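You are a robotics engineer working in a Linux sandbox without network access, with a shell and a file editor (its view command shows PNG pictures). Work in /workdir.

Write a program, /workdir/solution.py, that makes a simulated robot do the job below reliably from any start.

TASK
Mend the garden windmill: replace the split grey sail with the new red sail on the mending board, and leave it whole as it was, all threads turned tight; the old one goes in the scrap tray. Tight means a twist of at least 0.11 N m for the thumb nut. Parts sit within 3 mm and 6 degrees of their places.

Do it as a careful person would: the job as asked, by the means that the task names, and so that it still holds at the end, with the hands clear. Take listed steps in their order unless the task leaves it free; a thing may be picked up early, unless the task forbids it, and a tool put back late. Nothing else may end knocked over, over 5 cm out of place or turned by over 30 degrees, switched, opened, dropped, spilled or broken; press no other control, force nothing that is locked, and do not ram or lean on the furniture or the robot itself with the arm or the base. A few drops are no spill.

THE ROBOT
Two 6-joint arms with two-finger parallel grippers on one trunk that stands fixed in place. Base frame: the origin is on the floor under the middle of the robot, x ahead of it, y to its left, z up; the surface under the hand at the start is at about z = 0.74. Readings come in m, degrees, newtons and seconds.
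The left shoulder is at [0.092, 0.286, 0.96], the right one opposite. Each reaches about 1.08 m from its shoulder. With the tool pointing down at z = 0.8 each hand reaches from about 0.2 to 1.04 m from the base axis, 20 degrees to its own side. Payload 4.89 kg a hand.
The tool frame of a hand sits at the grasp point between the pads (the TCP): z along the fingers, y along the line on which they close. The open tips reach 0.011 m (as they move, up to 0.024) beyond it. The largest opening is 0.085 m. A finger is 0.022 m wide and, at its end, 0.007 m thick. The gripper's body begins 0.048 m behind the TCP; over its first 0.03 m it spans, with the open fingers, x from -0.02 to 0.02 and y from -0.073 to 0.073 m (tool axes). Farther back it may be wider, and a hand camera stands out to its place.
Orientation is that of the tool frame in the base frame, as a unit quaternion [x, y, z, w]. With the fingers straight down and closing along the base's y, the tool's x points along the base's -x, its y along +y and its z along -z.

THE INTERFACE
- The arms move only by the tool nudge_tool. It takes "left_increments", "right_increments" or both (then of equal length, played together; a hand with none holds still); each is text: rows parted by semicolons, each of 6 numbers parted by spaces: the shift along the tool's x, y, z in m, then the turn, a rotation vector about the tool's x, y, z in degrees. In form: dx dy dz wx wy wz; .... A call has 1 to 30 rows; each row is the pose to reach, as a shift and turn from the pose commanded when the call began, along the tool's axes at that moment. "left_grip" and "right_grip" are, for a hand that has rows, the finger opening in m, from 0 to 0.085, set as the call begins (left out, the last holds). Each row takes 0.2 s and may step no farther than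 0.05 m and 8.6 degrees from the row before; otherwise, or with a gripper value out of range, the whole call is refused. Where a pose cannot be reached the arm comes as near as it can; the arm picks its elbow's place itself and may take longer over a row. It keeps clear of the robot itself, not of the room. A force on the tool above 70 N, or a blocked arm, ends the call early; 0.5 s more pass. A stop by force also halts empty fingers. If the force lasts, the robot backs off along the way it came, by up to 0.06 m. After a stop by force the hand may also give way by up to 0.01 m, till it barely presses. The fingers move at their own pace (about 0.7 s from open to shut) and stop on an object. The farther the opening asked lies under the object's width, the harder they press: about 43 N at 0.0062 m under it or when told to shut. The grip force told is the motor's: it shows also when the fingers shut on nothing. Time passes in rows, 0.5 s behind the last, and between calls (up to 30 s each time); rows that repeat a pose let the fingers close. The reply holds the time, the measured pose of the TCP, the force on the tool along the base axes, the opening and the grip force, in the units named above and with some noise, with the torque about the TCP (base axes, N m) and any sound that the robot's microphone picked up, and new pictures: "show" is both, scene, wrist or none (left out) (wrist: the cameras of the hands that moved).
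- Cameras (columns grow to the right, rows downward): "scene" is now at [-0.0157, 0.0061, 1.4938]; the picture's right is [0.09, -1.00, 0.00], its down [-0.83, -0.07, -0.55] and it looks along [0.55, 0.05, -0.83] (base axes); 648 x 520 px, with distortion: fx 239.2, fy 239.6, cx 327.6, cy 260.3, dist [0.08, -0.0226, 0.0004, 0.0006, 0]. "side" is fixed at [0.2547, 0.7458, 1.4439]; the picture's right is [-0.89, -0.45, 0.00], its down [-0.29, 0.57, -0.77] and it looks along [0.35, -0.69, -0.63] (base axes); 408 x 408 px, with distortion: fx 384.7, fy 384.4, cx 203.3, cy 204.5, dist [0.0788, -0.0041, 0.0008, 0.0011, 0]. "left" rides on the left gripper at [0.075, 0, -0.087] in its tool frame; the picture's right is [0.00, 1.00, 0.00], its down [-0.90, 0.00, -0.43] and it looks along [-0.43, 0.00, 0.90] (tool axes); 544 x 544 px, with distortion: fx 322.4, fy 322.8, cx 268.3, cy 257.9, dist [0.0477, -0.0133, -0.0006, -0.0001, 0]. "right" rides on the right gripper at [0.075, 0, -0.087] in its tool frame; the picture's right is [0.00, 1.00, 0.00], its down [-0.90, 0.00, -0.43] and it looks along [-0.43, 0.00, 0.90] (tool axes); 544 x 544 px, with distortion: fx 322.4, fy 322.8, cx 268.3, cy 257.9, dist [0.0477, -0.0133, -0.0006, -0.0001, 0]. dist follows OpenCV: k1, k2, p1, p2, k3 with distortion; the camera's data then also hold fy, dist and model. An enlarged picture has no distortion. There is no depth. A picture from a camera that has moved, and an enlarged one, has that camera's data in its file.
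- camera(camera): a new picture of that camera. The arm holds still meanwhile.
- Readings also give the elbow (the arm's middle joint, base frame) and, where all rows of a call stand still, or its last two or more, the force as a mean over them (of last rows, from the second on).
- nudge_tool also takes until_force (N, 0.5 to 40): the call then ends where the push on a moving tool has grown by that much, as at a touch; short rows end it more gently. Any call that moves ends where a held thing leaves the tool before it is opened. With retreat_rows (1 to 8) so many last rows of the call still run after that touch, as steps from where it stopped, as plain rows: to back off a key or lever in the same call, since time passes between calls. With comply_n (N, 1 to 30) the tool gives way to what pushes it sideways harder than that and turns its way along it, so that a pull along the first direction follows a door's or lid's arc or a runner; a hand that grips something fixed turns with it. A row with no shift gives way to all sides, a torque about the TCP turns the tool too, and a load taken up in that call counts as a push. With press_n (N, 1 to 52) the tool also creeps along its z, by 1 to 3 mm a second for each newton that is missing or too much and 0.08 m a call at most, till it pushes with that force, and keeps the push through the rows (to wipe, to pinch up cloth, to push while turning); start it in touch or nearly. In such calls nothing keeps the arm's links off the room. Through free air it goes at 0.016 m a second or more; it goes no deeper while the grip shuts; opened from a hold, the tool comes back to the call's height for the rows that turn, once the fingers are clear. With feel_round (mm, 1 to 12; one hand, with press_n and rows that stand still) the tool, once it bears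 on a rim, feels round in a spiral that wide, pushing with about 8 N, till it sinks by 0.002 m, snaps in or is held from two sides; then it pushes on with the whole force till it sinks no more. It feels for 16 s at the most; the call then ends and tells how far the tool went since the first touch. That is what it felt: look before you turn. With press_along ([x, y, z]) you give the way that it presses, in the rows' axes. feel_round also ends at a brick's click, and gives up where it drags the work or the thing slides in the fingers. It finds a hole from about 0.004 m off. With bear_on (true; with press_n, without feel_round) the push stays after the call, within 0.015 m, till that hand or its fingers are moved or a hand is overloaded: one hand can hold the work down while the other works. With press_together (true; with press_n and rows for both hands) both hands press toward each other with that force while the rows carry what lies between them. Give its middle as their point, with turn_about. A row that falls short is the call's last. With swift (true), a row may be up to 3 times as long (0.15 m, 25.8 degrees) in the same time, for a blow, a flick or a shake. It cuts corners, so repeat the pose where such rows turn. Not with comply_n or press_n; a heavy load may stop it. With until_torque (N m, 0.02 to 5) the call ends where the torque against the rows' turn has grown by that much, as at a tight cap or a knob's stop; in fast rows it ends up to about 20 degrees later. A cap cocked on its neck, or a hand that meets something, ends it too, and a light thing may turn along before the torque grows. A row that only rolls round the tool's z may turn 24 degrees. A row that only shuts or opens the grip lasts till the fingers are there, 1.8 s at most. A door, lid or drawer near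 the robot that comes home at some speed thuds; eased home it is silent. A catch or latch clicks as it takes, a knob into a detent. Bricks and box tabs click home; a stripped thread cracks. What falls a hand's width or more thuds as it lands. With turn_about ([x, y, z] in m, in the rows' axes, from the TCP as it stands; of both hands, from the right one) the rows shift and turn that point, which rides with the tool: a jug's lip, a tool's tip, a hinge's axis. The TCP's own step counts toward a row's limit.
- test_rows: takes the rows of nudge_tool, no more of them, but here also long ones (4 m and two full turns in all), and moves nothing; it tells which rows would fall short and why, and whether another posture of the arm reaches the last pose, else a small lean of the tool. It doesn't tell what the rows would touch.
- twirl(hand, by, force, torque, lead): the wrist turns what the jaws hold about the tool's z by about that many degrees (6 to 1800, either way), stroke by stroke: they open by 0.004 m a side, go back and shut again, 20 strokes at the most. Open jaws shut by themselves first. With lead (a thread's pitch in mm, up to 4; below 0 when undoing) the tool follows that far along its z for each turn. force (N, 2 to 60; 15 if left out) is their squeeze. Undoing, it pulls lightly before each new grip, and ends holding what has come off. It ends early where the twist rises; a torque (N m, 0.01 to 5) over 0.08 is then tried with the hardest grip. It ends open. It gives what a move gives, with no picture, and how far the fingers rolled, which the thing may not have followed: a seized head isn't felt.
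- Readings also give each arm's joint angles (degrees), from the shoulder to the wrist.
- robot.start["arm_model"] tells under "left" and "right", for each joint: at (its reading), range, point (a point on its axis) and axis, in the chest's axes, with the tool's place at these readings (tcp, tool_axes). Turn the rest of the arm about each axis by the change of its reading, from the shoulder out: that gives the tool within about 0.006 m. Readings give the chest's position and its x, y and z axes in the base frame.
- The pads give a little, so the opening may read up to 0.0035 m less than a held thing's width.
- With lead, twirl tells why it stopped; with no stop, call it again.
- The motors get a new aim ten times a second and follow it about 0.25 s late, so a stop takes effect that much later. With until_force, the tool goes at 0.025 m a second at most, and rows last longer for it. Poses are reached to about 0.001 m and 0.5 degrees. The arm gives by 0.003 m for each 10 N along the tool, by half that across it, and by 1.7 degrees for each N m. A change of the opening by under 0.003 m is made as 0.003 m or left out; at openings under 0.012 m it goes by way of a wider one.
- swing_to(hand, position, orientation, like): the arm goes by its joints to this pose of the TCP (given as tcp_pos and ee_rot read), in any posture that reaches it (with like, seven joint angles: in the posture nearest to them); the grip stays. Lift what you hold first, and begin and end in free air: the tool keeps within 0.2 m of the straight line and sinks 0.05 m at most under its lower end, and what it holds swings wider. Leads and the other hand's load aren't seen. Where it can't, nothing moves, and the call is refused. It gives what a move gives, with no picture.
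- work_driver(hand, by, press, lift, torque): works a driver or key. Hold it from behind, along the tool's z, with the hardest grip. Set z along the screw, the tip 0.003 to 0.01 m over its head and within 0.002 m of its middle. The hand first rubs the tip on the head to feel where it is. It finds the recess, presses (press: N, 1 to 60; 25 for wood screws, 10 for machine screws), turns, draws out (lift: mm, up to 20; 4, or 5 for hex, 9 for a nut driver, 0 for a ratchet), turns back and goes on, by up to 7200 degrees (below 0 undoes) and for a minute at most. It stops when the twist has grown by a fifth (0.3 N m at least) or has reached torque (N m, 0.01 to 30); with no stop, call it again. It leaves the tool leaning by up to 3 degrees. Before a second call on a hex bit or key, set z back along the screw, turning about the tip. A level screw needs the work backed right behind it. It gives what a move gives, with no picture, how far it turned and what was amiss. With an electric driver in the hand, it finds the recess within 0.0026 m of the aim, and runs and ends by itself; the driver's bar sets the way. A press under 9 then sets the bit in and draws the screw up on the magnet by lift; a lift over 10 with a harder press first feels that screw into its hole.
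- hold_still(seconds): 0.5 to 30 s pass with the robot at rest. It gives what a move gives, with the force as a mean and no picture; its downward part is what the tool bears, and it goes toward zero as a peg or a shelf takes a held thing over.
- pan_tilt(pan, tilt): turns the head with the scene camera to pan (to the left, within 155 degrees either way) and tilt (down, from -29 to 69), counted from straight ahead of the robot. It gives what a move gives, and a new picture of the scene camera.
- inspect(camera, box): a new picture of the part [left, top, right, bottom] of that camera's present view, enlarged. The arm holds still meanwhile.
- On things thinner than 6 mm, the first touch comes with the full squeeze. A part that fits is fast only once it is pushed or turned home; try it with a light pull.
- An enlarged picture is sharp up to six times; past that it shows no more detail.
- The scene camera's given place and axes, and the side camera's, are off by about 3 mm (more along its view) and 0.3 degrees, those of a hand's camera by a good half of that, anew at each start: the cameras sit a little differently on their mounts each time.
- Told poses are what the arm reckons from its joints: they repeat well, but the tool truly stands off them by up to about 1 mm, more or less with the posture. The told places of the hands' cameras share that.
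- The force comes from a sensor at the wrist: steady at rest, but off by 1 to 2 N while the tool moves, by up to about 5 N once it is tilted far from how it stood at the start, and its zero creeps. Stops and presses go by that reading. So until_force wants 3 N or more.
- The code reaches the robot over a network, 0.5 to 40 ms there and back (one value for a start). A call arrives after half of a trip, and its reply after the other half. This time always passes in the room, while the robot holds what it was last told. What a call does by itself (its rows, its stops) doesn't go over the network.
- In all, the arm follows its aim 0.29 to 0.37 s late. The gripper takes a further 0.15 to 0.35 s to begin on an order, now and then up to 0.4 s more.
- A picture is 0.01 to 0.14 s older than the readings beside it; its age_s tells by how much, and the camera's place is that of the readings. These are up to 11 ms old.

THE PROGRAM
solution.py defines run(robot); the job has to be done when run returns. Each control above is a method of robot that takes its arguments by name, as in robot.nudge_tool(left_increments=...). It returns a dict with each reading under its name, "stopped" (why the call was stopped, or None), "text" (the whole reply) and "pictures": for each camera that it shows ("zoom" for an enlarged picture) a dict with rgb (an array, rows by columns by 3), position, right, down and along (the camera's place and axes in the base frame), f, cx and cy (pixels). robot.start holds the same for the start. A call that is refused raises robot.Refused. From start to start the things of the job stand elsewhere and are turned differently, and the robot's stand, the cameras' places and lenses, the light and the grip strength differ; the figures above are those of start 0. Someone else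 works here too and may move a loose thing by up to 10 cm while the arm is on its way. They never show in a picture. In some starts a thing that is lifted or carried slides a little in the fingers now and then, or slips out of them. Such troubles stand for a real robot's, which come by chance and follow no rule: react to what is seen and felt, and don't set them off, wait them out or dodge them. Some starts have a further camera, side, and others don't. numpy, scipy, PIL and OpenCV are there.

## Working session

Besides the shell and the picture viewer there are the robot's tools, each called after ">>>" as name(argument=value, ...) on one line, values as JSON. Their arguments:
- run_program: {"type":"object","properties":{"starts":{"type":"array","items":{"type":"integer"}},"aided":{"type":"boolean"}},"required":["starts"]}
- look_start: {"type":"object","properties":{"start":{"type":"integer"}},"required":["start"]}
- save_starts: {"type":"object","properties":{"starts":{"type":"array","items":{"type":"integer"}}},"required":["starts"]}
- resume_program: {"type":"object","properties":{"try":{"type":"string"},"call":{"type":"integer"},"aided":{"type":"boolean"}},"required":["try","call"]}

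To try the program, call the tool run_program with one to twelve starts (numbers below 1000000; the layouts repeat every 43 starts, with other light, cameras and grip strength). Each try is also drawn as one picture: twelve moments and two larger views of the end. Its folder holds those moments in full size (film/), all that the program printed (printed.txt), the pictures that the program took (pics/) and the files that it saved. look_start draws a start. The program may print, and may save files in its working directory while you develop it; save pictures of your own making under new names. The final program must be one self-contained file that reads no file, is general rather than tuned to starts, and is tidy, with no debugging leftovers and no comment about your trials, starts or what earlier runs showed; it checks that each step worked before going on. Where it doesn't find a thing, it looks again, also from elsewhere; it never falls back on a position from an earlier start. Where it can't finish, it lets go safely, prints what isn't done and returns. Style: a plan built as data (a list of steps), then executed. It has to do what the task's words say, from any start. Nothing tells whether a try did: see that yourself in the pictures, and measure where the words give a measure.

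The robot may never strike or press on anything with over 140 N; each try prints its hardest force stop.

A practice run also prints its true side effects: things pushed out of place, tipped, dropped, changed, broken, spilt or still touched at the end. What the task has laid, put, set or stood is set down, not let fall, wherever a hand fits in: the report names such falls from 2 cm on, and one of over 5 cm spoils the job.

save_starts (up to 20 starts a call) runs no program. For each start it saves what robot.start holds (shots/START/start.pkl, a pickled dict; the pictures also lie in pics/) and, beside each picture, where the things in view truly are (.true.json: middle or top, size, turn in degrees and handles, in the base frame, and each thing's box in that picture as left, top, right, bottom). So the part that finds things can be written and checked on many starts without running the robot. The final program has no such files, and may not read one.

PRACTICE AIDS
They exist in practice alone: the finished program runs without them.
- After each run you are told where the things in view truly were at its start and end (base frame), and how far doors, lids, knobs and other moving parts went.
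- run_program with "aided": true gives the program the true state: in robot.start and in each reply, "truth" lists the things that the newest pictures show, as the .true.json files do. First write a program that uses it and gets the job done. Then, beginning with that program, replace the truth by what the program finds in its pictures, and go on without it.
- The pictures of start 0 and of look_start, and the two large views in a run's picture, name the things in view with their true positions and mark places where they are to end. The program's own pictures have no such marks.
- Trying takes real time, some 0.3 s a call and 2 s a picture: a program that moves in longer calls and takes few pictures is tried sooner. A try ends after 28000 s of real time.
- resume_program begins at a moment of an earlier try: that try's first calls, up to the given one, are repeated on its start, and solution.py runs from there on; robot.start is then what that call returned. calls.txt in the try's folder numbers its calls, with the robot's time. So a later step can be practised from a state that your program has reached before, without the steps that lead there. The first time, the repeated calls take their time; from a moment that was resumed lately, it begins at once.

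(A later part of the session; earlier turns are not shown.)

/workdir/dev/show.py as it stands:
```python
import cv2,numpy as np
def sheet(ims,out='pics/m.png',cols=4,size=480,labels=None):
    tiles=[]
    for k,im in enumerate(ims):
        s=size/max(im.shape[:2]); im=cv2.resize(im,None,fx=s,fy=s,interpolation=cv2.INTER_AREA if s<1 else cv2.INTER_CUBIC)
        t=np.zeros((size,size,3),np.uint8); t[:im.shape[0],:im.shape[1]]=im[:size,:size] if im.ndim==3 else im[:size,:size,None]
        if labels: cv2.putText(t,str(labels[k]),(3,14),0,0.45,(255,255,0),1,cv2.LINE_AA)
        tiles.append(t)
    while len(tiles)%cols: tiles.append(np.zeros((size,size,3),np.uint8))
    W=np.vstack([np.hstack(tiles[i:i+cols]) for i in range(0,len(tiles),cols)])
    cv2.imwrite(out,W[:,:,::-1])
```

```bash
cd /workdir && cat src/50_bench.py src/60_hands.py
```

```text
# ---------------------------------------------------------------- what is on the bench, and how to look for it

SEEN = 0.5  # the least agreement with which a thing counts as seen


class Bench:
    """Keeps the poses of all things, moves the hands safely among them and finds them in pictures."""

    def __init__(self, robot):
        self.robot = robot
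        self.arms = {side: Arm(robot, side) for side in ("left", "right")}
        self.scene = Camera(robot, "scene")
        self.hub, self.stake = Thing("windmill", HUB), Thing("stake", STAKE)
        self.board, self.surroundings = Thing("board", BOARD), Thing("surroundings", SURROUNDINGS)
        self.tray = Thing("scrap tray", TRAY, period=180)
        self.parts = {
            "nut": Thing("thumb nut", NUT, (UPRIGHT, ON_SIDE, UPSIDE_DOWN), 45, ring_grips(10.7, 29.6, (7, 3), 45), shift(z=39 * MM)),
            "bead": Thing("green bead", BEAD, (UPRIGHT, ON_SIDE), 15, ring_grips(7, 22, (4, 1, -2), 30), shift(z=25 * MM)),
            "disc": Thing("yellow disc", DISC, (UPRIGHT, ON_SIDE), 15, ring_grips(6, 54, (3.5, 1), 30), shift(z=13 * MM)),
            "old sail": Thing("split grey sail", PALE_SAIL, SAIL_RESTS, 360, SAIL_GRIPS, sail_seat(0)),
            "new sail": Thing("new red sail", RED_SAIL, SAIL_RESTS, 360, SAIL_GRIPS, sail_seat(0))}
        others = [Thing("sail", shape) for shape in (PALE_SAIL, RED_SAIL, PALE_SAIL)]
        self.things = [self.hub, self.stake, self.board, self.surroundings, self.tray, *self.parts.values(), *others]
        self.hub.local = np.eye(4)
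        for quarter, sail in enumerate([self.parts["old sail"], *others]):
            sail.settle(sail_seat(quarter, SAIL_DROOP), self.hub)
        for name in ("nut", "bead", "disc"):
            self.parts[name].settle(self.parts[name].seat, self.hub)

    def windmill(self, with_sails):
        """The shape of the hub with what it carries now. The sails sit loosely, so exact fits leave them out."""
        riders = [(thing.shape, thing.local) for thing in self.things if thing.carrier is self.hub]
        sails = [] if with_sails else [rider for rider in riders if rider[0] in (RED_SAIL, PALE_SAIL)]
        return assembled([(HUB, np.eye(4))] + [rider for rider in riders if not any(rider is sail for sail in sails)], sails)

    def lying(self, besides=None):
        """The things whose places are known and that no hand holds, without one thing and what it carries."""
        return [thing for thing in self.things
                if not (thing.lost or thing.carrier and (thing.carrier is not self.hub or self.hub.lost))
                and thing is not besides and (besides is None or thing.carrier is not besides)]

    def room(self, shape, pose, besides=None):
        things = self.lying(besides)
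        if besides is not None and self.surroundings in things:
            if SURROUNDINGS.clearance(carry(inverse(self.surroundings.pose), besides.middle)) < 0.04:
                things.remove(self.surroundings)
        return min(room_between(shape, pose, thing.shape, thing.pose) for thing in things)

    # ---- moving about

    def raised(self, arm, tool):
        """The same pose, at least so high that the hand and its load clear everything on the board."""
        lowest = underside(arm.hand(), tool)
        if arm.load:
            lowest = min(lowest, underside(arm.load.shape, tool @ arm.load.local))
        return shift(z=max(0.0, self.ceiling - lowest)) @ tool

    @property
    def ceiling(self):
        return TABLE + 0.15 if self.hub.lost else self.hub.pose[2, 3] + STUD_TOP + 22 * MM

    def travel(self, arm, target, grip=None, alone=True):
        """Goes up, across and down; when it is to work alone, the other arm first gets out of the way."""
        if alone:
            self.park(*(other for other in self.arms.values() if other is not arm))
        stops = [stop for stop, end in ((self.raised(arm, arm.pose), arm.pose), (self.raised(arm, target), target))
                 if distance(stop, end) > 2 * MM]
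        arm.go(*stops, target, grip=grip)

    def park(self, *arms):
        for arm in arms:
            if distance(arm.pose, arm.home) > 0.02:
                self.travel(arm, arm.home, alone=False)

    # ---- taking pictures

    def screens(self, subject):
        fixed = (self.board, self.surroundings)
        return [(thing.shape, thing.pose) for thing in self.lying(subject) if thing not in fixed]

    def snap(self, arm, subject, point, size):
        """A view from a hand as it stands."""
        held = [(other.load.shape, other.load.pose) for other in self.arms.values() if other.load not in (None, subject)]
        hands = [(other.hand(whole=other is not arm), other.pose) for other in self.arms.values()]
        return arm.camera.enlarge(arm.pose @ arm.mount, point, size, self.screens(subject) + held + hands)

    def look_round(self, arm, subject, point, size, angles, count):
        """Views of a point from so many of the angles: yaw from the arm's own direction, and pitch."""
        outward, views = unit((point - arm.pivots[0]) * (1, 1, 0)), []
        for yaw, pitch in angles:
            tool = tool_down(heading(outward) + yaw, pitch)
            eye = tool @ arm.mount
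            for far, back in itertools.product(max(0.19, 1.15 * size) * np.array([1.0, 1.3]), (0.0, 0.03, 0.06, 0.09)):
                aside = 0.4 * far * eye[:3, 0] * bool(arm.load)
                pose = moved_to(tool, point - far * eye[:3, 2] - place(eye) - back * outward + aside)
                if arm.solve(pose) is not None and underside(arm.hand(), pose) > self.ceiling - 0.045 \
                        and self.room(arm.hand(), pose) > 0.02:
                    self.travel(arm, pose, grip=None if arm.load else 0.085)
                    views.append(self.snap(arm, subject, point, size))
                    break
            if len(views) == count:
                break
        return views

    def nearest_arm(self, point):
        return min(self.arms.values(), key=lambda arm: np.linalg.norm(point - arm.pivots[0]) - 0.1 * (arm.side == "right"))

    def overviews(self, thing):
        """Wide views to search for a thing, each with the middle and the radius of its ground."""
        self.park(*self.arms.values())
        ground = place(self.board.pose)
        last = ground if thing.local is None else np.r_[thing.middle[:2], ground[2]]
        for centre, size in ((last, 0.3),) * (thing.local is not None) + ((ground, 0.68),):
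            yield self.scene.enlarge(camera_pose(self.scene.lens), centre, size, self.screens(thing)), centre, 0.68 * size
        for centre in [last] + [carry(self.board.pose, (0, y, 0)) for y in (-0.25, 0.0, 0.25)]:
            for angles in ((0, -25), (60, 0)):
                for view in self.look_round(self.nearest_arm(centre), thing, centre, 0.3, [angles], 1):
                    yield view, centre, 0.2

    # ---- finding things

    def recognise(self, thing, shape, views, centre, radius, held=FREE):
        """The likeliest poses of a thing that lies about a centre, each with its agreement, the best first."""
        found = []
        for rough in scan(thing, shape, views[0], centre, radius):
            if np.mean(views[0].shows(carry(rough, shape.points[::8]))) < 0.4:
                continue
            pose = fit(shape, rough, views[:1], max(4.0, shape.size / 16 / MM), held)
            if len(views) > 1:
                pose = fit(shape, pose, views, 8, held)
            apart = all(room_between(shape, pose, *screen) > -6 * MM for screen in self.screens(thing))
            found.append((agreement(shape, pose, views) * apart, pose))
            if len(found) == 8:
                break
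        return sorted(found, key=lambda entry: -entry[0])

    def find_windmill(self):
        """Finds the windmill roughly from the head, and the board from the way its stake lies."""
        self.park(*self.arms.values())
        shape = self.windmill(with_sails=True)
        for pan_tilt in (None, (0, 52), (25, 52), (-25, 52)):
            if pan_tilt:
                self.scene.lens = self.robot.pan_tilt(pan=pan_tilt[0], tilt=pan_tilt[1])["pictures"]["scene"]
            eye = camera_pose(self.scene.lens)
            centre = place(eye) + eye[:3, 2] * (TABLE + 0.048 - eye[2, 3]) / eye[2, 2]
            view = self.scene.enlarge(eye, centre, 0.75, ())
            share, pose = (self.recognise(self.hub, shape, [view], centre, 0.45, LEVEL) or [(0, None)])[0]
            if share > 0.7:
                self.hub.settle(pose)
                view.screens = [(shape, pose)]
                stakes = [moved_to(turn(Z, yaw), place(pose) - HUB_HEIGHT * Z) for yaw in np.arange(0, 360, 1.5)]
                stake = max(stakes, key=lambda stake: np.mean(view.match(view.edges_of(STAKE, stake), 4 * MM)[1]))
                self.stake.settle(fit(STAKE, stake, [view], 5, held=[0, 1] + FLAT))
                for thing in (self.board, self.surroundings) * self.board.lost:
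                    thing.settle(self.stake.pose)
                return
        raise Trouble("the windmill is not to be seen")

    def calibrate(self, side):
        """Views the windmill from three sides, which shows where a hand's camera truly sits.

        The left hand's view of the room then counts, and the other cameras are made to agree with it.
        """
        arm = self.arms[side]
        views = self.look_round(arm, self.hub, carry(self.hub.pose, 0.03 * Z), 0.125,
                                ((-75, 0), (0, 25), (75, 0), (-45, 10), (45, 10)), 3)
        shape = self.windmill(with_sails=False)
        pose = fit(self.windmill(with_sails=True), self.hub.pose, views, 16, LEVEL)
        before = [view.pose for view in views]
        pose = fit(shape, pose, views, 6, LEVEL, calibrate=True)
        if len(views) < 3 or agreement(shape, pose, views) < SEEN:
            self.hub.lose()
            raise Trouble("the %s camera does not show the windmill clearly" % side)
        arm.camera.offset += place(inverse(before[0]) @ views[0].pose)
        moved = place(pose) - place(self.hub.pose)
        if side == "left":
            self.scene.bias += moved
            self.hub.settle(pose)
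            for thing in (self.stake, self.board, self.surroundings):
                thing.settle(shift(*moved) @ thing.pose)
        else:
            arm.camera.bias -= moved * (1 if np.linalg.norm(moved) < 6 * MM else Z)
            arm.rest()

    def locate(self, thing):
        """Searches for a loose thing from afar, then measures its pose from two sides."""
        held = FLAT if thing is self.tray else FREE
        for view, centre, radius in self.overviews(thing):
            tried = []
            for height in (0.0, 0.07)[:1 + (thing.local is not None and thing is not self.tray)]:
                for share, rough in self.recognise(thing, thing.shape, [view], centre + height * Z, radius, held):
                    point = self.on_sight_line(view, carry(rough, thing.shape.middle), centre[2] + height + 0.01)
                    if share > 0.7 and len(tried) < 3 and all(np.linalg.norm(point - other) > 0.03 for other in tried):
                        tried.append(point)
                        if self.confirm(thing, point, held):
                            return
        raise Trouble("the %s is not to be seen" % thing.name)

    @staticmethod
    def on_sight_line(view, point, height):
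        eye = place(view.pose)
        return eye + (point - eye) * (height - eye[2]) / (point[2] - eye[2])

    def confirm(self, thing, point, held):
        angles = ((-60, 0), (60, 0), (0, 15), (0, -25))
        views = self.look_round(self.nearest_arm(point), thing, point, thing.shape.size + 0.06, angles, 2)
        found = self.recognise(thing, thing.shape, views, point - 0.01 * Z, 0.04, held) if len(views) == 2 else []
        if found and found[0][0] > SEEN:
            thing.settle(found[0][1])
        return not thing.lost

    def recheck(self, arm, thing):
        """Looks whether a thing still lies where it did, and follows a small shift."""
        shape = self.windmill(with_sails=False) if thing is self.hub else thing.shape
        view = self.snap(arm, thing, carry(thing.pose, shape.middle), shape.size + 0.02)
        pose = thing.pose
        for widest in (3, 10):
            pose = fit(self.windmill(with_sails=True) if thing is self.hub else shape, pose, [view], widest, FLAT)
            pose = fit(shape, pose, [view], 1.5, FLAT)
            if agreement(shape, pose, [view]) > SEEN:
                thing.settle(pose)
                return view
        thing.lose()
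        raise Trouble("the %s is no longer where it was" % thing.name)

    def peek(self, arm, thing, tool):
        """Rechecks a thing from a pose near tool in which the hand's load does not hide it."""
        aside = 0.035 + 0.3 * thing.shape.size
        for (ahead, more), side in itertools.product(((0.06, 0), (0.02, 0.015), (-0.02, 0.025), (-0.06, 0.03)), (1, -1)):
            level = tool_down(heading(-tool[:3, 0]))
            pose = self.raised(arm, moved_to(tool, thing.middle - level[:3, :3] @ (ahead, side * (aside + more), 0)))
            pose = shift(z=0.9 * max(0.0, thing.shape.size - 0.13)) @ pose
            if arm.solve(pose) is not None and self.room(arm.hand(), pose) > 0.012:
                self.travel(arm, pose)
                self.recheck(arm, thing)
                return

    def see_held(self, thing, arm=None):
        """Measures how a thing sits in the fingers, by its own hand's camera or another's; tells if it could."""
        view = self.snap(arm or thing.carrier, thing, thing.middle, thing.shape.size + 0.025)
        tool = thing.carrier.pose
        pads = carry(tool, 0.018 * Z)
        slides = [np.eye(4)] + [shift(z=-drop * MM) @ about(pads, turn(tool[:3, 1], tip))
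                                for drop, tip in itertools.product((0, 5), (0, 10, -10, 22, -22))]
        best = (0.0, None)
        for slide in slides:
            pose = fit(thing.shape, slide @ thing.pose, [view], 5)
            best = max(best, (agreement(thing.shape, pose, [view]), pose), key=lambda entry: entry[0])
            if best[0] > 0.8:
                break
        if best[0] > SEEN:
            thing.settle(best[1], thing.carrier)
        return best[0] > SEEN


# ---------------------------------------------------------------- taking things and putting them down

PLAY, STANDOFF = 12 * MM, 45 * MM  # how much wider than a thing the fingers open, and from how far they come

# Where a thing may go: poses on a host, how deep it sinks in there, and whether it is a close fit.
Spot = namedtuple("Spot", "host poses depth fitted most_lean")

# Sideways tries, in mm, for a part that does not drop in at once.
FUMBLES = [(0, 0), (0, 0), (0.7, 0), (-0.7, 0), (0, 0.7), (0, -0.7), (1.4, 0), (-1.4, 0),
           (0.9, 0.9), (-0.9, -0.9), (0.9, -0.9), (-0.9, 0.9)]


def opened(grip):
    return hand_shape(round((grip.width + PLAY) / MM))


def shut(grip):
    return hand_shape(round(grip.width / MM) + 2)


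def backed(tool, by=STANDOFF):
    return tool @ shift(z=-by)


class Hands(Bench):
    """Plans grips, and takes things from one place to another."""

    def aside(self, thing):
        """Free places on the board, to both sides of the stake."""
        places = ((90, 170), (-85, 180), (90, 250), (-85, 260), (-105, 10), (115, 10), (-30, -270), (-30, -150))
        upright = turn(Y, 7) if thing.grips is SAIL_GRIPS else UPRIGHT
        poses = [laid(thing.shape, turn(Z, yaw) @ upright, np.array([x, y, 0]) * MM)
                 for x, y in places for yaw in range(0, 360, 90)]
        return Spot(self.board, poses, 10 * MM, False, 50)

    def scrap(self, thing):
        places = ((0, 0), (0, 18), (0, -18), (12, 22), (-12, 22), (12, -22), (-12, -22))
        poses = [laid(thing.shape, turn(Z, yaw) @ turn(Y, 7), np.array([x, y, 4]) * MM) for x, y in places for yaw in (0, 180)]
        return Spot(self.tray, poses, 28 * MM, False, 50)

    def seat(self, thing):
        if thing.grips is SAIL_GRIPS:
            return Spot(self.hub, [thing.seat], 18 * MM, True, 50)
        poses = [turn(Z, yaw) @ thing.seat for yaw in range(0, 360, 45)]
        return Spot(self.hub, poses, STUD_TOP - thing.seat[2, 3], True, 50)

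    # ---- planning

    def grip_cost(self, arm, thing, pose, grip, most_lean=62):
        """How awkward a grip is for a thing at a pose; infinite where the hand has no room or no reach."""
        tool = pose @ grip.pose
        if lean(tool) > most_lean:
            return math.inf
        room = math.inf
        for shape, at in ((shut(grip), tool), *((opened(grip), backed(tool, by)) for by in (0, 0.02, STANDOFF))):
            room = min(room, self.room(shape, at, thing))
            if room < 1 * MM:
                return math.inf
        above = shift(z=max(0.0, self.ceiling + 0.05 - tool[2, 3])) @ tool
        if any(arm.solve(at) is None for at in (tool, backed(tool), above)):
            return math.inf
        return (lean(tool) / 25) ** 2 + (max(0.0, 3.5 - room / MM) / 2) ** 2

    def berth(self, arm, thing, grip, spot):
        """The cost and the pose on its host of the best place in a spot, for a thing held so."""
        best = (math.inf, None)
        for rank, local in enumerate(spot.poses):
            pose = spot.host.pose @ local
            roll = angle_between((pose @ grip.pose)[:3, 0], arm.pose[:3, 0] if arm.load else arm.home[:3, 0])
            cost = roll / 400 + 0.04 * rank * (not spot.fitted)
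            if cost > best[0] or lean(pose @ grip.pose) > spot.most_lean:
                continue
            if not spot.fitted:
                room = min(self.room(thing.shape, shift(z=up * MM) @ pose, thing) for up in (12, 30, 48, 66))
                if room < 5 * MM:
                    continue
                cost += max(0.0, 10 - room / MM) / 5
            cost += self.grip_cost(arm, thing, pose, grip, spot.most_lean)
            best = min(best, (cost, local), key=lambda entry: entry[0])
        return best

    @staticmethod
    def sound_grips(thing, pose):
        """The grips from above, for a thing at a pose, whose fingers touch it only where they should."""
        for grip in sorted(thing.grips, key=lambda grip: grip.cost + (lean(pose @ grip.pose) / 25) ** 2):
            if lean(pose @ grip.pose) < 62 and room_between(shut(grip), grip.pose, thing.shape, np.eye(4)) > 0 \
                    and room_between(opened(grip), backed(grip.pose, 0.02), thing.shape, np.eye(4)) > 2 * MM:
                yield grip

    def direct_grip(self, arm, thing, spot):
        """The best grip with which one arm can both take a thing and put it in a spot, or None."""
        choices = []
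        for grip in self.sound_grips(thing, thing.pose):
            if any(lean(spot.host.pose @ local @ grip.pose) < spot.most_lean for local in spot.poses):
                cost = grip.cost + self.grip_cost(arm, thing, thing.pose, grip)
                cost += self.berth(arm, thing, grip, spot)[0] if cost < math.inf else 0
                roll = angle_between((thing.pose @ grip.pose)[:3, 0], arm.home[:3, 0])
                if cost < math.inf:
                    choices.append((cost + roll / 1000, grip))
                if len(choices) == 12:
                    break
        return min(choices, key=lambda entry: entry[0])[1] if choices else None

    def meeting(self, giver, giving, taker, taking, thing):
        """A pose of a thing in the air at which one hand can take it from the other, or None."""
        one, other = giving.pose[:3, 2], taking.pose[:3, 2]
        ways = ((shut(giving), giving.pose, opened(taking), taking.pose), (opened(giving), giving.pose, shut(taking), taking.pose))
        if not 65 < angle_between(one, other) < 155 or any(
                room_between(still, at, moving, backed(to, by)) < 4 * MM
                for way in ways for still, at, moving, to in (way, way[2:] + way[:2]) for by in (0, 0.02)):
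            return None
        across, up = unit(one - other) * (1 if giver.side == "right" else -1), -unit(one + other)
        attitude = inverse(frame([np.cross(across, up), across, up], (place(giving.pose) + place(taking.pose)) / 2))
        for (x, y), yaw, tip in itertools.product(((-0.06, -0.16), (-0.12, -0.05), (-0.12, 0.1)), (0, 25, -25), (0, -20, 20)):
            pose = moved_to(turn(Z, yaw) @ turn(Y, tip), carry(self.board.pose, (x, y, 0.21))) @ attitude
            if all(arm.solve(at) is not None and self.room(opened(grip), at, thing) > 0.02
                   for arm, grip in ((giver, giving), (taker, taking))
                   for at in (pose @ grip.pose, backed(pose @ grip.pose, 0.08))):
                return pose
        return None

    def relay(self, giver, taker, thing, spot):
        """Grips for both hands, and a meeting pose, for a thing that no hand can turn far enough alone."""
        givings = [(grip.cost + self.grip_cost(giver, thing, thing.pose, grip), grip)
                   for grip in self.sound_grips(thing, thing.pose)]
        takings = [(grip.cost + self.berth(taker, thing, grip, spot)[0], grip)
                   for grip in itertools.islice(self.sound_grips(thing, spot.host.pose @ spot.poses[0]), 60)]
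        pairs = [(a + b + (angle_between(giving.pose[:3, 2], taking.pose[:3, 2]) / 60 - 1.5) ** 2, giving, taking)
                 for a, giving in givings for b, taking in takings if a + b < math.inf]
        for _, giving, taking in sorted(pairs, key=lambda entry: entry[0]):
            pose = self.meeting(giver, giving, taker, taking, thing)
            if pose is not None:
                return giving, taking, pose
        return None

    # ---- doing

    def reach(self, arm, tool):
        """Brings the open fingers round a thing, from the standoff."""
        arm.go(backed(tool, 22 * MM), pace=15 * MM)
        if arm.feel(tool, pace=4 * MM, force=6):
            raise Trouble("the %s fingers met something" % arm.side)

    def seize(self, arm, thing, grip):
        self.reach(arm, thing.pose @ grip.pose)
        arm.grasp(grip.width)
        arm.load = thing
        thing.settle(arm.pose @ inverse(grip.pose), arm)

    def release(self, arm, host=None):
        """Opens the fingers and draws them back."""
        thing, arm.load = arm.load, None
        if thing.carrier is arm:
            thing.settle(thing.pose, host)
        arm.set_gap(arm.width + PLAY)
        arm.go(backed(arm.aim), pace=12 * MM)

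    def loosen(self, arm, thing, host):
        """Begins to lift a gripped thing off its host, which must stay down.

        A sail that droops in a socket is wedged there, so it is levelled first.
        """
        pose, start = thing.pose, arm.aim
        socketed = thing.grips is SAIL_GRIPS and angle_between(pose[:3, 2], Z) < 5.5
        for more in (0.7, 2.0, -0.5):
            tilt = (SAIL_DROOP + more) * socketed
            level = about(carry(pose, -9 * MM * Z), turn(pose[:3, 1], -tilt)) @ start
            if host is None:
                arm.play([level] * 2)
                return
            if not arm.tug(*(shift(z=up * MM) @ level for up in (0, 4, 10))):
                return
        self.release(arm, host)
        raise Trouble("the %s does not come free" % thing.name)

    def pick(self, arm, thing, grip):
        host = thing.carrier
        self.travel(arm, backed(thing.pose @ grip.pose), grip.width + PLAY)
        self.recheck(arm, host or thing)
        self.seize(arm, thing, grip)
        clear = max(0.04, self.seat(thing).depth + 0.012) + arm.aim[2, 3]
        self.loosen(arm, thing, host)
        arm.go(shift(z=clear - arm.aim[2, 3]) @ arm.aim, pace=8 * MM)
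        self.see_held(thing)

    def take(self, thing, spot, side):
        """Gets a thing into a hand so that it can go to a spot: the named hand if that will do."""
        if thing.lost:
            self.locate(thing)
        arms = sorted(self.arms.values(), key=lambda arm: arm.side != side)
        for arm in arms:
            grip = self.direct_grip(arm, thing, spot)
            if grip:
                return self.pick(arm, thing, grip)
        for giver, taker in (arms, arms[::-1]):
            plan = self.relay(giver, taker, thing, spot)
            if plan:
                giving, taking, pose = plan
                self.pick(giver, thing, giving)
                self.travel(giver, pose @ inverse(thing.local))
                self.travel(taker, backed(pose @ taking.pose, 0.07), taking.width + PLAY, alone=False)
                if not self.see_held(thing, taker):
                    raise Trouble("the %s hand cannot make out the %s" % (taker.side, thing.name))
                self.seize(taker, thing, taking)
                self.release(giver)
                self.see_held(thing)
                return None
        thing.lose()
        raise Trouble("no hand can take hold of the %s" % thing.name)

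    def held_berth(self, thing, spot):
        arm = thing.carrier
        return self.berth(arm, thing, Grip(inverse(thing.local), arm.width, 0), spot)[1]

    def lower(self, thing, spot):
        """Takes a held thing to a spot and lowers it till it rests there; the fingers stay shut."""
        arm, goal = thing.carrier, self.held_berth(thing, spot)
        if goal is None:
            raise Trouble("there is no room for the %s on the %s" % (thing.name, spot.host.name))

        def tool(height, x=0.0, y=0.0):
            return shift(z=height) @ spot.host.pose @ goal @ shift(x * MM, y * MM) @ inverse(thing.local)

        def down():
            return arm.pose[2, 3] - tool(0)[2, 3] < (3 if spot.fitted else 8) * MM

        if spot.host is not self.board:
            self.peek(arm, spot.host, tool(spot.depth))
        self.travel(arm, tool(spot.depth + 12 * MM))
        for x, y in FUMBLES if spot.fitted else FUMBLES[:1]:
            if not self.see_held(thing) and spot.fitted:
                raise Trouble("the %s cannot be made out in the fingers" % thing.name)
            arm.go(tool(spot.depth + 3 * MM, x, y), pace=8 * MM, trust=0)
            if not arm.feel(tool(-7 * MM, x, y), pace=(1.5 if spot.fitted else 2.5) * MM):
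                raise Trouble("the %s found nothing to rest on" % thing.name)
            if spot.fitted and thing.period < 360 and not down():
                arm.feel_round()
            if down():
                return
            arm.trim(1.0)
            arm.go(tool(spot.depth + 12 * MM, x, y), pace=8 * MM, trust=0)
        raise Trouble("the %s does not go down into its place" % thing.name)

    def set_down(self, thing):
        arm = thing.carrier
        self.lower(thing, self.aside(thing))
        self.release(arm)

    def fetch(self, thing, spot, side):
        """Sees to it that a hand holds a thing in a way that suits a spot."""
        if isinstance(thing.carrier, Arm) and not (self.see_held(thing) and self.held_berth(thing, spot) is not None):
            self.set_down(thing)
            thing.lose()
        if not isinstance(thing.carrier, Arm):
            self.take(thing, spot, side)
        return thing.carrier
```

```bash
cd /workdir && cat src/70_job.py build.py dev/tail.py dev/base2.py dev/summ.py dev/ed.py
```

```text
# ---------------------------------------------------------------- the steps of the job

STROKE = 225  # degrees for each turn of the wrist: a whole number of the nut's flats
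SNUG, TIGHT = 0.06, 0.165  # N m; the task asks for 0.11 at the least


class Job(Hands):
    """Each step begins from what is known now, so it can be tried again after a trouble."""

    def survey(self):
        if self.hub.lost:
            self.find_windmill()

    def reach_nut(self, arm, way):
        """Brings the open fingers round the nut on its stud, with the wrist wound up to turn it one way."""
        nut = self.parts["nut"]
        level = [grip for grip in nut.grips if lean(grip.pose) < 1 and grip.cost == 0]
        best = lambda: max(level, key=lambda grip: arm.roll_left(nut.pose @ grip.pose, way))
        self.travel(arm, backed(nut.pose @ best().pose), level[0].width + PLAY)
        view = self.recheck(arm, self.hub)
        poses = [fit(NUT, nut.pose @ turn(Z, yaw), [view], 3, held=[0, 1] + LEVEL) for yaw in (0, 15, -15)]
        pose = max(poses, key=lambda pose: agreement(NUT, pose, [view]))
        if agreement(NUT, pose, [view]) < SEEN:
            nut.lose()
            raise Trouble("the nut is not on its stud")
        nut.settle(pose, self.hub)
        grip = best()
        arm.go(backed(nut.pose @ grip.pose))
        self.reach(arm, nut.pose @ grip.pose)
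        return grip

    def turn_nut(self, arm, degrees, **options):
        """Turns the gripped nut, following its thread."""
        nut, start = self.parts["nut"], arm.joints[5]
        stopped = arm.stroke(place(self.hub.pose), degrees, THREAD_PITCH * degrees / 360, **options)
        if nut.carrier is self.hub:
            turned = math.copysign(arm.joints[5] - start, degrees)
            nut.local = shift(z=THREAD_PITCH * turned / 360) @ turn(Z, turned) @ nut.local
        return stopped

    @staticmethod
    def nut_holds(arm, *pulls):
        arm.rest()
        return arm.tug(*(shift(z=pull * MM) @ arm.aim for pull in pulls))

    def undo_nut(self, side):
        arm, nut = self.arms[side], self.parts["nut"]
        if nut.carrier is not self.hub:
            return
        grip = self.reach_nut(arm, 1)
        for _ in range(16):
            arm.grasp(grip.width)
            self.turn_nut(arm, STROKE)
            if nut.local[2, 3] > STUD_TOP - 2.2 * MM and not self.nut_holds(arm, 3.5, 7):
                arm.load = nut
                nut.settle(shift(z=7 * MM) @ nut.pose, arm)
                arm.go(shift(z=12 * MM) @ arm.aim)
                return
            arm.set_gap(grip.width + PLAY)
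            arm.stroke(place(self.hub.pose), -STROKE)
        raise Trouble("the nut does not come off")

    def set_aside(self, name, side):
        thing = self.parts[name]
        if isinstance(thing.carrier, Arm):
            self.see_held(thing)
        else:
            self.take(thing, self.aside(thing), side)
        arm = thing.carrier
        self.set_down(thing)
        self.recheck(arm, thing)

    def discard(self, name, side):
        thing = self.parts[name]
        if self.tray.lost:
            self.locate(self.tray)
        if thing.lost:
            self.locate(thing)
        if not self.in_tray(thing):
            arm = self.fetch(thing, self.scrap(thing), side)
            self.lower(thing, self.scrap(thing))
            self.release(arm)
            self.travel(arm, shift(z=0.08) @ arm.pose, grip=0.085)
            self.recheck(arm, self.tray)
            view = self.snap(arm, thing, thing.middle, 0.17)
            pose = fit(thing.shape, thing.pose, [view], 12)
            thing.settle(pose)
            if agreement(thing.shape, pose, [view]) < SEEN or not self.in_tray(thing):
                thing.lose()
                raise Trouble("the %s is not to be seen in the tray" % thing.name)

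    def in_tray(self, thing):
        corners = carry(inverse(self.tray.pose) @ thing.pose, thing.shape.corners)
        return thing.carrier is None and np.all(np.abs(corners[:, :2]) < (0.085, 0.06))

    def mount(self, name, side):
        thing = self.parts[name]
        if thing.lost:
            self.locate(thing)
        if not self.in_place(thing):
            arm = self.fetch(thing, self.seat(thing), side)
            self.lower(thing, self.seat(thing))
            self.release(arm)
            self.recheck(arm, self.hub)
            view = self.snap(arm, thing, thing.middle, thing.shape.size + 0.025)
            thing.settle(fit(thing.shape, thing.pose, [view], 5))
            if agreement(thing.shape, thing.pose, [view]) < SEEN or not self.in_place(thing):
                thing.lose()
                raise Trouble("the %s is not to be seen in its place" % thing.name)
        thing.settle(self.hub.pose @ (sail_seat(0, SAIL_DROOP) if thing.grips is SAIL_GRIPS else thing.seat), self.hub)

    def in_place(self, thing):
        off = inverse(self.hub.pose @ thing.seat) @ thing.pose
        askew = np.linalg.norm(rotation_vector(off)) if thing.period == 360 else angle_between(off[:3, 2] * np.sign(off[2, 2]), Z)
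        moved = carry(off, thing.shape.middle) - thing.shape.middle if thing.period < 360 else place(off)
        return not isinstance(thing.carrier, Arm) and np.linalg.norm(moved) < 3 * MM and askew < 6

    def start_nut(self, side):
        """Sets the nut on the stud's tip and turns it till its thread has caught."""
        nut = self.parts["nut"]
        poses = [turn(Z, yaw) @ shift(z=STUD_TOP - 1 * MM) for yaw in range(0, 360, 45)]
        arm = self.fetch(nut, Spot(self.hub, poses, 1 * MM, True, 10), side)
        wound = max(poses, key=lambda pose: arm.roll_left(self.hub.pose @ pose @ inverse(nut.local), -1))
        self.lower(nut, Spot(self.hub, [wound], 1 * MM, True, 12))
        arm.play([shift(z=-0.7 * MM) @ arm.aim] * 2)
        self.turn_nut(arm, -280)
        if not self.nut_holds(arm, 3):
            raise Trouble("the nut's thread has not caught")
        self.release(arm, self.hub)
        nut.local = turn(Z, heading(nut.local[:3, 0])) @ shift(z=nut.local[2, 3])

    def tighten_nut(self, side):
        """Runs the nut down, then turns it on by small steps; the twist counts against that of the open hand."""
        arm = self.arms[side]
        grip = self.reach_nut(arm, -1)
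        wound, idle, twist = arm.joints[5], arm.moment[2], 0.0
        for _ in range(20):
            arm.grasp(grip.width)
            if twist > SNUG or self.turn_nut(arm, -STROKE, pace=12.0, until_torque=SNUG):
                for step in range(16):
                    self.turn_nut(arm, -3)
                    twist = arm.moment[2] - idle
                    if twist > TIGHT or (step > 1 and twist < SNUG / 2):
                        break
            strained = arm.moment[2]
            arm.set_gap(grip.width + PLAY)
            idle = arm.moment[2]
            if twist > TIGHT and strained - idle > TIGHT - 0.02:
                arm.go(backed(arm.aim), pace=12 * MM)
                return
            arm.stroke(place(self.hub.pose), 45 * ((abs(arm.joints[5] - wound) + 5) // 45))
        raise Trouble("the nut does not get tight")

    def finish(self):
        self.park(*self.arms.values())

    def recover(self):
        """After a trouble, opens any fingers that carry nothing, and raises both hands."""
        for arm in self.arms.values():
            arm.rest()
            if not arm.load and distance(arm.pose, arm.home) > 0.02:
                arm.aim = arm.pose.copy()
                arm.set_gap(max(arm.gap, arm.width) + PLAY / 2)
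                arm.go(backed(arm.pose, 0.03), pace=10 * MM)
        self.survey()


# ---------------------------------------------------------------- the plan

PLAN = [
    ("find the windmill", Job.survey),
    ("calibrate the left camera", Job.calibrate, "left"),
    ("calibrate the right camera", Job.calibrate, "right"),
    ("undo the thumb nut", Job.undo_nut, "left"),
    ("set the thumb nut aside", Job.set_aside, "nut", "left"),
    ("set the green bead aside", Job.set_aside, "bead", "left"),
    ("set the yellow disc aside", Job.set_aside, "disc", "left"),
    ("put the split sail in the scrap tray", Job.discard, "old sail", "right"),
    ("fit the new sail", Job.mount, "new sail", "right"),
    ("put the yellow disc back", Job.mount, "disc", "left"),
    ("put the green bead back", Job.mount, "bead", "left"),
    ("start the thumb nut on its thread", Job.start_nut, "left"),
    ("turn the thumb nut tight", Job.tighten_nut, "left"),
    ("clear the hands", Job.finish),
]
TRIES = 4


def run(robot):
    job = Job(robot)
    for number, (title, step, *details) in enumerate(PLAN):
        for attempt in range(TRIES):
            try:
                if attempt:
                    job.recover()
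                step(job, *details)
                break
            except (Trouble, robot.Refused) as trouble:
                print("%s: %s" % (title, trouble))
        else:
            print("Not done: " + "; ".join(entry[0] for entry in PLAN[number:]))
            return
    print("The windmill is mended.")
"""build.py [clean | dev [until TITLE] [resume RUN TITLE] [extra FILE]]"""
import sys,glob,pickle,numpy as np
a=sys.argv[1:]
src=''.join(open(f).read() for f in sorted(glob.glob('/workdir/src/*.py')))
if a and a[0]=='dev':
    if 'extra' in a: src+=open(a[a.index('extra')+1]).read()
    src+=open('/workdir/dev/tail.py').read()
    if 'until' in a: src+='\nUNTIL=%r\n'%a[a.index('until')+1]
    if 'resume' in a:
        run,title=a[a.index('resume')+1:a.index('resume')+3]
        st=[s for s in pickle.load(open(f'/workdir/runs/{run}/states.pkl','rb')) if s['after']==title][-1]
        n=int(run.split('start')[1])%43
        st['arm_model']=pickle.load(open(f'/workdir/shots/{n}/start.pkl','rb'))['arm_model']
        def plain(x):
            if isinstance(x,np.ndarray): return x.tolist()
            if isinstance(x,(list,tuple)): return [plain(y) for y in x]
            if isinstance(x,dict): return {k:plain(v) for k,v in x.items()}
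            return x.item() if isinstance(x,np.generic) else x
        src+='\nRESUME=%r\n'%plain(st); print('resume call',st['call'])
open('/workdir/solution.py','w').write(src); compile(src,'solution.py','exec')


# ======== dev harness
import pickle, time, sys, os, traceback
np.set_printoptions(precision=2, suppress=True, linewidth=200)
_LOG = open("log.txt", "w"); _S = dict(n=0, truth={}, clock=0.0, t0=time.time(), k=0, pics=[])
def _log(*a): print(*a, file=_LOG); _LOG.flush()
_NAMES = {"thumb nut": "thumb nut", "green bead": "green spacer bead", "yellow disc": "yellow face disc", "split grey sail": "split grey sail",
          "new red sail": "red sail", "scrap tray": "scrap tray", "windmill": "windmill hub"}
class _Proxy:
    def __init__(s, robot): s.r = robot; s.start = robot.start; s.Refused = robot.Refused
    def __getattr__(s, name):
        def call(**k):
            rep = getattr(s.r, name)(**k); _S["n"] += 1
            if rep.get("truth"): _S["truth"] = rep["truth"]
            if name == "inspect":
                _S["pics"].append(rep["pictures"]["zoom"]); return rep
            _S["clock"] = rep.get("clock", _S["clock"])
            side = "left" if "left_increments" in k else "right" if "right_increments" in k else _S.get("side", "left"); _S["side"] = side
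            rows = k.get(side + "_increments", "").count(";") + 1
            opt = {a.replace(side + "_", ""): np.round(b, 4).tolist() for a, b in k.items() if not a.endswith("increments")}
            _log("  #%d t%.0f %s %s r%d" % (_S["n"], _S["clock"], name[:5], side[0], rows), opt or "", "p", np.array(rep[side + "_tcp_pos"]) * 1e3, "f", np.array(rep.get(side + "_mean force", rep[side + "_ft_force"])),
                 "mz", rep[side + "_moment"][2], "g", round(rep[side + "_finger_gap"] * 1e3, 1), "j6", rep[side + "_joint angles"][-1], "STOP " + rep["stopped"].replace("the force on the tool changed by as much as was asked; the commanded pose now lies on the row's line, as far along as the tool got", "touch")[15:110] if rep["stopped"] else "",
                 [(a, b) for a, b in rep.items() if "sound" in a or "heard" in a] or "")
            if "feel_round" in k: _log("   TEXT", " | ".join(l for l in rep["text"].split("\n") if not l.startswith(("left_", "right_", "clock", "chest", "head"))))
            return rep
        return call
_vinit = View.__init__
def _vi(s, picture, *a): _vinit(s, picture, *a); s.rgb = picture["rgb"]; s.no = _S["n"]; s.best = -1
View.__init__ = _vi
_agree = agreement
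def agreement(shape, pose, views):
    a = _agree(shape, pose, views); _S["last"] = a
    for v in views:
        if a > v.best or getattr(v, "shape", None) is not shape:
            v.k = getattr(v, "k", 0) + (getattr(v, "shape", shape) is not shape); v.best = a; v.shape = shape
            im = v.rgb.copy(); p, _, _, o = v.edges_of(shape, pose)
            for u, oo in zip(v.project(p)[0], o): cv2.circle(im, tuple(int(x * 16) for x in u), 16, (0, 255, 255) if oo else (0, 80, 255), -1, cv2.LINE_AA, 4)
            cv2.putText(im, "%d %.2f" % (v.no, a), (4, 40), 0, 0.8, (255, 0, 255), 2)
            cv2.imwrite("fit_%03d_%d.jpg" % (v.no, v.k), im[:, :, ::-1])
    _log("     agree %.2f %s <- %s" % (a, [v.no for v in views], sys._getframe(1).f_code.co_name))
    return a
_settle = Thing.settle
def _st(s, pose, carrier=None):
    old = None if s.local is None else s.pose
    _settle(s, pose, carrier)
    if _S["n"] and s.name in _NAMES:
        mid = place(s.pose) - 0.012 * Z if s.name == "windmill" else s.middle
        T = [np.array(t["centre"]) for t in _S["truth"] if t["name"] == _NAMES[s.name]]
        err = min((mid - t for t in T), key=np.linalg.norm) * 1e3 if T else ""
        _log("    SET", s.name, "<-", sys._getframe(1).f_code.co_name, mid * 1e3, Rotation.from_matrix(s.pose[:3, :3]).as_euler("ZYX", degrees=True).round(1), "err", err,
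             "d", "" if old is None else (place(s.pose) - place(old)) * 1e3, "" if not isinstance(carrier, Arm) else "inhand %s %s" % (place(s.local) * 1e3, rotation_vector(turn(Y, 180) @ s.local).round(1)))
Thing.settle = _st
def _wrap(entry):
    title, step, *d = entry
    def f(job, *a):
        _log("STEP", title, "call", _S["n"], "clock", _S["clock"], "real %.0f" % (time.time() - _S["t0"]))
        try: return step(job, *a)
        except Exception as e: _log("TROUBLE", repr(e)); raise
        finally:
            state = {t.name + str(i): (getattr(t.carrier, "side", getattr(t.carrier, "name", None)), t.local, t.lost) for i, t in enumerate(job.things)}
            state["cams"] = [(c.offset, c.bias) for c in (job.scene, job.arms["left"].camera, job.arms["right"].camera)]
            state["widths"] = [a.width for a in job.arms.values()]; state["call"] = _S["n"]; state["after"] = title
            _S.setdefault("states", []).append(state); pickle.dump(_S["states"], open("states.pkl", "wb"))
    return (title, f, *d)
PLAN[:] = [_wrap(e) for e in PLAN]
_run = run
def run(robot):
    if "RESUME" in globals():
        st = RESUME; _S["n"] = st["call"]; init = Job.__init__
        robot.start["pictures"] = {n: robot.camera(camera=n)["pictures"][n] for n in ("scene", "left", "right")}
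        robot.start.setdefault("arm_model", st["arm_model"]); _S["n"] += 3
        def again(job, r):
            init(job, r)
            for c, (o, b) in zip((job.scene, job.arms["left"].camera, job.arms["right"].camera), st["cams"]): c.offset, c.bias = np.array(o), np.array(b)
            for a, w in zip(job.arms.values(), st["widths"]): a.note(r.start); a.aim = a.pose.copy(); a.width = w
            for i, t in enumerate(job.things):
                c, l, t.lost = st[t.name + str(i)]; t.local = None if l is None else np.array(l)
                t.carrier = job.hub if c == "windmill" else job.arms.get(c)
                if c in job.arms: job.arms[c].load = t
        Job.__init__ = again
        del PLAN[:[e[0] for e in PLAN].index(st["after"]) + 1]
    if "UNTIL" in globals(): del PLAN[[e[0] for e in PLAN].index(UNTIL) + 1:]
    _run(_Proxy(robot))
    _log("END clock", _S["clock"], "real %.0f" % (time.time() - _S["t0"]))
exec(open('dev/lib.py').read())
import json
class R:
    def __init__(s,n): s.start=pickle.load(open(f'shots/{n}/start.pkl','rb'))
def things(n):
    T=[]
    for f in glob.glob(f'shots/{n}/pics/*.true.json'): T+=json.load(open(f))['things']
    return T
def setup(n):
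    j=Job(R(n)); T=things(n); get=lambda name:[t for t in T if t['name']==name]
    hub=np.array(get('windmill hub')[0]['centre'])
    j.hub.settle(shift(*hub[:2],0.812)@turn(Z,-135))
    for t in (j.stake,j.board,j.surroundings): t.settle(shift(*hub[:2],0.752))
    t=get('scrap tray')[0]; j.tray.settle(shift(*t['centre'][:2],0.752)@turn(Z,t['yaw']))
    for a in j.arms.values(): a.pose=a.home.copy()
    return j,[t for t in get('red sail') if t['centre'][2]<0.8][0]
def desc(g): return 'tip %s z %s y %s w%.0f'%(np.round(carry(g.pose,tip_reach(g.width)*Z)*1e3),np.round(g.pose[:3,2],1),np.round(g.pose[:3,1],1),g.width*1e3)
def plan(j,th,spot,side):
    t=time.time(); arms=sorted(j.arms.values(),key=lambda a:a.side!=side)
    for a in arms:
        g=j.direct_grip(a,th,spot)
        if g:
            T=th.pose@g.pose; c,b=j.berth(a,th,g,spot); G=spot.host.pose@b@g.pose
            return '%s %s yaw %.0f lean %.0f cost %.1f -> yaw %.0f lean %.0f cost %.1f (%.1fs)'%(a.side,desc(g),heading(-T[:3,0]),lean(T),j.grip_cost(a,th,th.pose,g),heading(-G[:3,0]),lean(G),c,time.time()-t)
    for gv,tk in (arms,arms[::-1]):
        p=j.relay(gv,tk,th,spot)
        if p: return 'RELAY %s %s lean %.0f | %s | meet %s leans %.0f (%.1fs)'%(gv.side,desc(p[0]),lean(th.pose@p[0].pose),desc(p[1]),np.round(place(p[2]),2),lean(p[2]@p[0].pose),time.time()-t)
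    return 'NONE (%.1fs)'%(time.time()-t)

from PIL import Image
def load(run,no):
    calls=[int(l.split()[0]) for l in open(f'runs/{run}/calls.txt') if l.strip().endswith('inspect')]
    files=sorted(glob.glob(f'runs/{run}/pics/*_zoom.png'),key=lambda f:int(os.path.basename(f).split('_')[0]))
    f=files[calls.index(no)-len(calls)]; d=json.load(open(f[:-4]+'.json')); d['rgb']=np.array(Image.open(f).convert('RGB')); return d
"""summ.py RUNPREFIX : anomalies per run"""
import sys,glob,re,numpy as np
for d in sorted(glob.glob(f'/workdir/runs/{sys.argv[1]}*/log.txt')):
    L=open(d).read().split('\n'); out=[]; step=''; ag=1; low=[]; tw=''
    for i,l in enumerate(L):
        if l.startswith('STEP'): step=l[5:].split(' call')[0]
        m=re.match(r'\s+agree ([\d.]+) \[(.*)\] <- (\S+)',l)
        if m:
            ag=max(ag,float(m[1])) if L[i-1].lstrip().startswith('agree') and m[2] in L[i-1] else float(m[1])
            if not (L[i+1].lstrip().startswith('agree') and m[2] in L[i+1]) and ag<0.65 and m[3]!='recognise': low.append('%s@%s=%.2f'%(m[3][:8],m[2],ag))
        n=re.match(r'\s+#(\d+)',l)
        if n: no=n[1]
        if l.startswith('TROUBLE'): out.append('#%s [%s] %s'%(no,step[:22],l[16:120]))
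        m=re.match(r'\s+SET (.*) <- (\S+) .* err \[([^\]]*)\] d (\[[^\]]*\])?',l)
        if m and m[2] in('see_held','recheck','confirm','calibrate','mount','reach_nut'):
            e=np.array(m[3].split(),float); dd=np.array(m[4][1:-1].split(),float) if m[4] else np.zeros(3)
            if np.linalg.norm(e[:2])>2.2 or abs(e[2])>4: out.append('#%s err %s %s %s'%(no,m[1],m[2],e))
            elif np.linalg.norm(dd)>3 and m[2] not in('calibrate','confirm'): out.append('#%s moved %s %s %s'%(no,m[1],m[2],dd))
        if 'feel_round' in l: out.append('#%s spiral'%no)
        if step.startswith('fit the new') and 'touch' in l: out.append('#%s sail touch'%no)
        if step.startswith('turn the thumb') and "'grip'" in l and 'mz' in L[i-1]: tw=re.search(r'mz (\S+)',L[i-1])[1]
    print(d.split('/')[-2],[l for l in L if l.startswith('END')],'twist',tw,'LOW',' '.join(low[:8])); print('   '+'; '.join(out[:int(sys.argv[2]) if len(sys.argv)>2 else 14]))
def sub(f,a,b,n=1):
    f='/workdir/src/'+f; s=open(f).read(); assert s.count(a)==n,(f,a,s.count(a)); open(f,'w').write(s.replace(a,b))
def between(f,a,b,new):
    f='/workdir/src/'+f; s=open(f).read(); i=s.index(a); j=s.index(b,i) if b else len(s); open(f,'w').write(s[:i]+new+s[j:])
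```

```bash
cd /workdir && grep -n "new red sail\|TROUBLE" runs/016_start4/log.txt | head -12; ls runs/016_start4 | head -80 | tr '\n' ' '; cat dev/t_plan.py dev/lib.py
```

```text
230:    SET new red sail <- confirm [ 438.66 -117.08  761.12] [124.   12.5 -42. ] err [ 0.66 -0.08  1.12] d  
231:    SET new red sail <- lose [ 438.66 -117.08  761.12] [124.   12.5 -42. ] err [ 0.66 -0.08  1.12] d [0. 0. 0.] 
232:TROUBLE Trouble('no hand can take hold of the new red sail')
257:    SET new red sail <- confirm [ 438.71 -117.12  761.02] [123.9  12.7 -42.1] err [ 0.71 -0.12  1.02] d [-0.04 -0.06  0.06] 
258:    SET new red sail <- lose [ 438.71 -117.12  761.02] [123.9  12.7 -42.1] err [ 0.71 -0.12  1.02] d [0. 0. 0.] 
259:TROUBLE Trouble('no hand can take hold of the new red sail')
284:    SET new red sail <- confirm [ 438.85 -117.19  761.25] [124.   12.7 -41.9] err [ 0.85 -0.19  1.25] d [ 0.22 -0.02  0.21] 
285:    SET new red sail <- lose [ 438.85 -117.19  761.25] [124.   12.7 -41.9] err [ 0.85 -0.19  1.25] d [0. 0. 0.] 
286:TROUBLE Trouble('no hand can take hold of the new red sail')
calls.txt film film.png fit_003_0.jpg fit_005_0.jpg fit_007_0.jpg fit_009_0.jpg fit_012_0.jpg fit_014_0.jpg fit_016_0.jpg fit_020_0.jpg fit_020_1.jpg fit_069_0.jpg fit_071_0.jpg fit_076_0.jpg fit_078_0.jpg fit_086_0.jpg fit_088_0.jpg fit_093_0.jpg fit_095_0.jpg fit_107_0.jpg fit_109_0.jpg fit_114_0.jpg fit_116_0.jpg fit_118_0.jpg fit_120_0.jpg fit_122_0.jpg fit_130_0.jpg fit_132_0.jpg fit_134_0.jpg fit_140_0.jpg fit_141_0.jpg fit_143_0.jpg fit_145_0.jpg fit_147_0.jpg fit_153_0.jpg fit_155_0.jpg fit_157_0.jpg fit_163_0.jpg fit_165_0.jpg fit_167_0.jpg log.txt pics printed.txt solution.py states.pkl exec(open('dev/lib.py').read())
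import json
class R:
    def __init__(s,n): s.start=pickle.load(open(f'shots/{n}/start.pkl','rb'))
def things(n):
    T=[]
    for f in glob.glob(f'shots/{n}/pics/*.true.json'): T+=json.load(open(f))['things']
    return T
def setup(n):
    j=Job(R(n)); T=things(n); get=lambda name:[t for t in T if t['name']==name]
    hub=np.array(get('windmill hub')[0]['centre'])
    j.hub.settle(shift(*hub[:2],0.812)@turn(Z,-135))
    for t in (j.stake,j.board,j.surroundings): t.settle(shift(*hub[:2],0.752))
    t=get('scrap tray')[0]; j.tray.settle(shift(*t['centre'][:2],0.752)@turn(Z,t['yaw']))
    for a in j.arms.values(): a.pose=a.home.copy()
    return j,[t for t in get('red sail') if t['centre'][2]<0.8][0]
def desc(g): return 'tip %s z %s y %s w%.0f'%(np.round(carry(g.pose,tip_reach(g.width)*Z)*1e3),np.round(g.pose[:3,2],1),np.round(g.pose[:3,1],1),g.width*1e3)
def plan(j,th,spot,side):
    t=time.time(); arms=sorted(j.arms.values(),key=lambda a:a.side!=side)
    for a in arms:
        g=j.direct_grip(a,th,spot)
        if g:
            T=th.pose@g.pose; c,b=j.berth(a,th,g,spot); G=spot.host.pose@b@g.pose
            return '%s %s yaw %.0f lean %.0f cost %.1f -> yaw %.0f lean %.0f cost %.1f (%.1fs)'%(a.side,desc(g),heading(-T[:3,0]),lean(T),j.grip_cost(a,th,th.pose,g),heading(-G[:3,0]),lean(G),c,time.time()-t)
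    for gv,tk in (arms,arms[::-1]):
        p=j.relay(gv,tk,th,spot)
        if p: return 'RELAY %s %s lean %.0f | %s | meet %s leans %.0f (%.1fs)'%(gv.side,desc(p[0]),lean(th.pose@p[0].pose),desc(p[1]),np.round(place(p[2]),2),lean(p[2]@p[0].pose),time.time()-t)
    return 'NONE (%.1fs)'%(time.time()-t)
if __name__=='__main__':
  for n,eul in ((0,(-150,18,-10)),(13,(-110,-1.5,-89.5)),(39,(-163,1,170)),(23,(-110,17,-21))):
    j,red=setup(n); print('==',n)
    for name in ('nut','bead','disc'):
        th=j.parts[name]
        if n==0 or n==23: print(name,plan(j,th,j.aside(th),'left'))
        th.lose()
    th=j.parts['old sail']; print('old',plan(j,th,j.scrap(th),'right')); th.lose()
    th=j.parts['new sail']; P=np.eye(4); P[:3,:3]=Rotation.from_euler('ZYX',eul,degrees=True).as_matrix(); P[:3,3]=np.array(red['centre'])-P[:3,:3]@RED_SAIL.middle
    th.settle(P); print('new',plan(j,th,j.seat(th),'right'))
    if n==0:
        for name,rest in (('bead',ON_SIDE),('nut',ON_SIDE),('nut',UPSIDE_DOWN)):
            th=j.parts[name]; th.settle(laid(th.shape,turn(Z,20)@rest,place(j.board.pose)+[0.09,0.17,0]))
            sp=j.seat(th) if name=='bead' else Spot(j.hub,[turn(Z, yaw) @ shift(z=STUD_TOP - 1 * MM) for yaw in range(0, 360, 45)],MM,True,10)
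            print(name,'side',plan(j,th,sp,'left')); th.lose()
import glob,pickle,sys,os,time
sys.path.insert(0,'/workdir/dev')
for f in sorted(glob.glob('/workdir/src/*.py')):
    exec(compile(open(f).read(),f,'exec'))
from show import sheet
np.set_printoptions(precision=2,suppress=True,linewidth=200)
def overlay(view,rgb,items,up=2):
    im=cv2.resize(rgb,None,fx=up,fy=up,interpolation=cv2.INTER_CUBIC).copy()
    for shape,pose in items:
        p,a,t,o=view.edges_of(shape,pose)
        for u,oo in zip(view.project(p)[0],o):
            cv2.circle(im,tuple(int(round(x*16)) for x in ((u+0.5)*up-0.5)),24,(0,255,255) if oo else (0,80,255),-1,cv2.LINE_AA,4)
    return im
```

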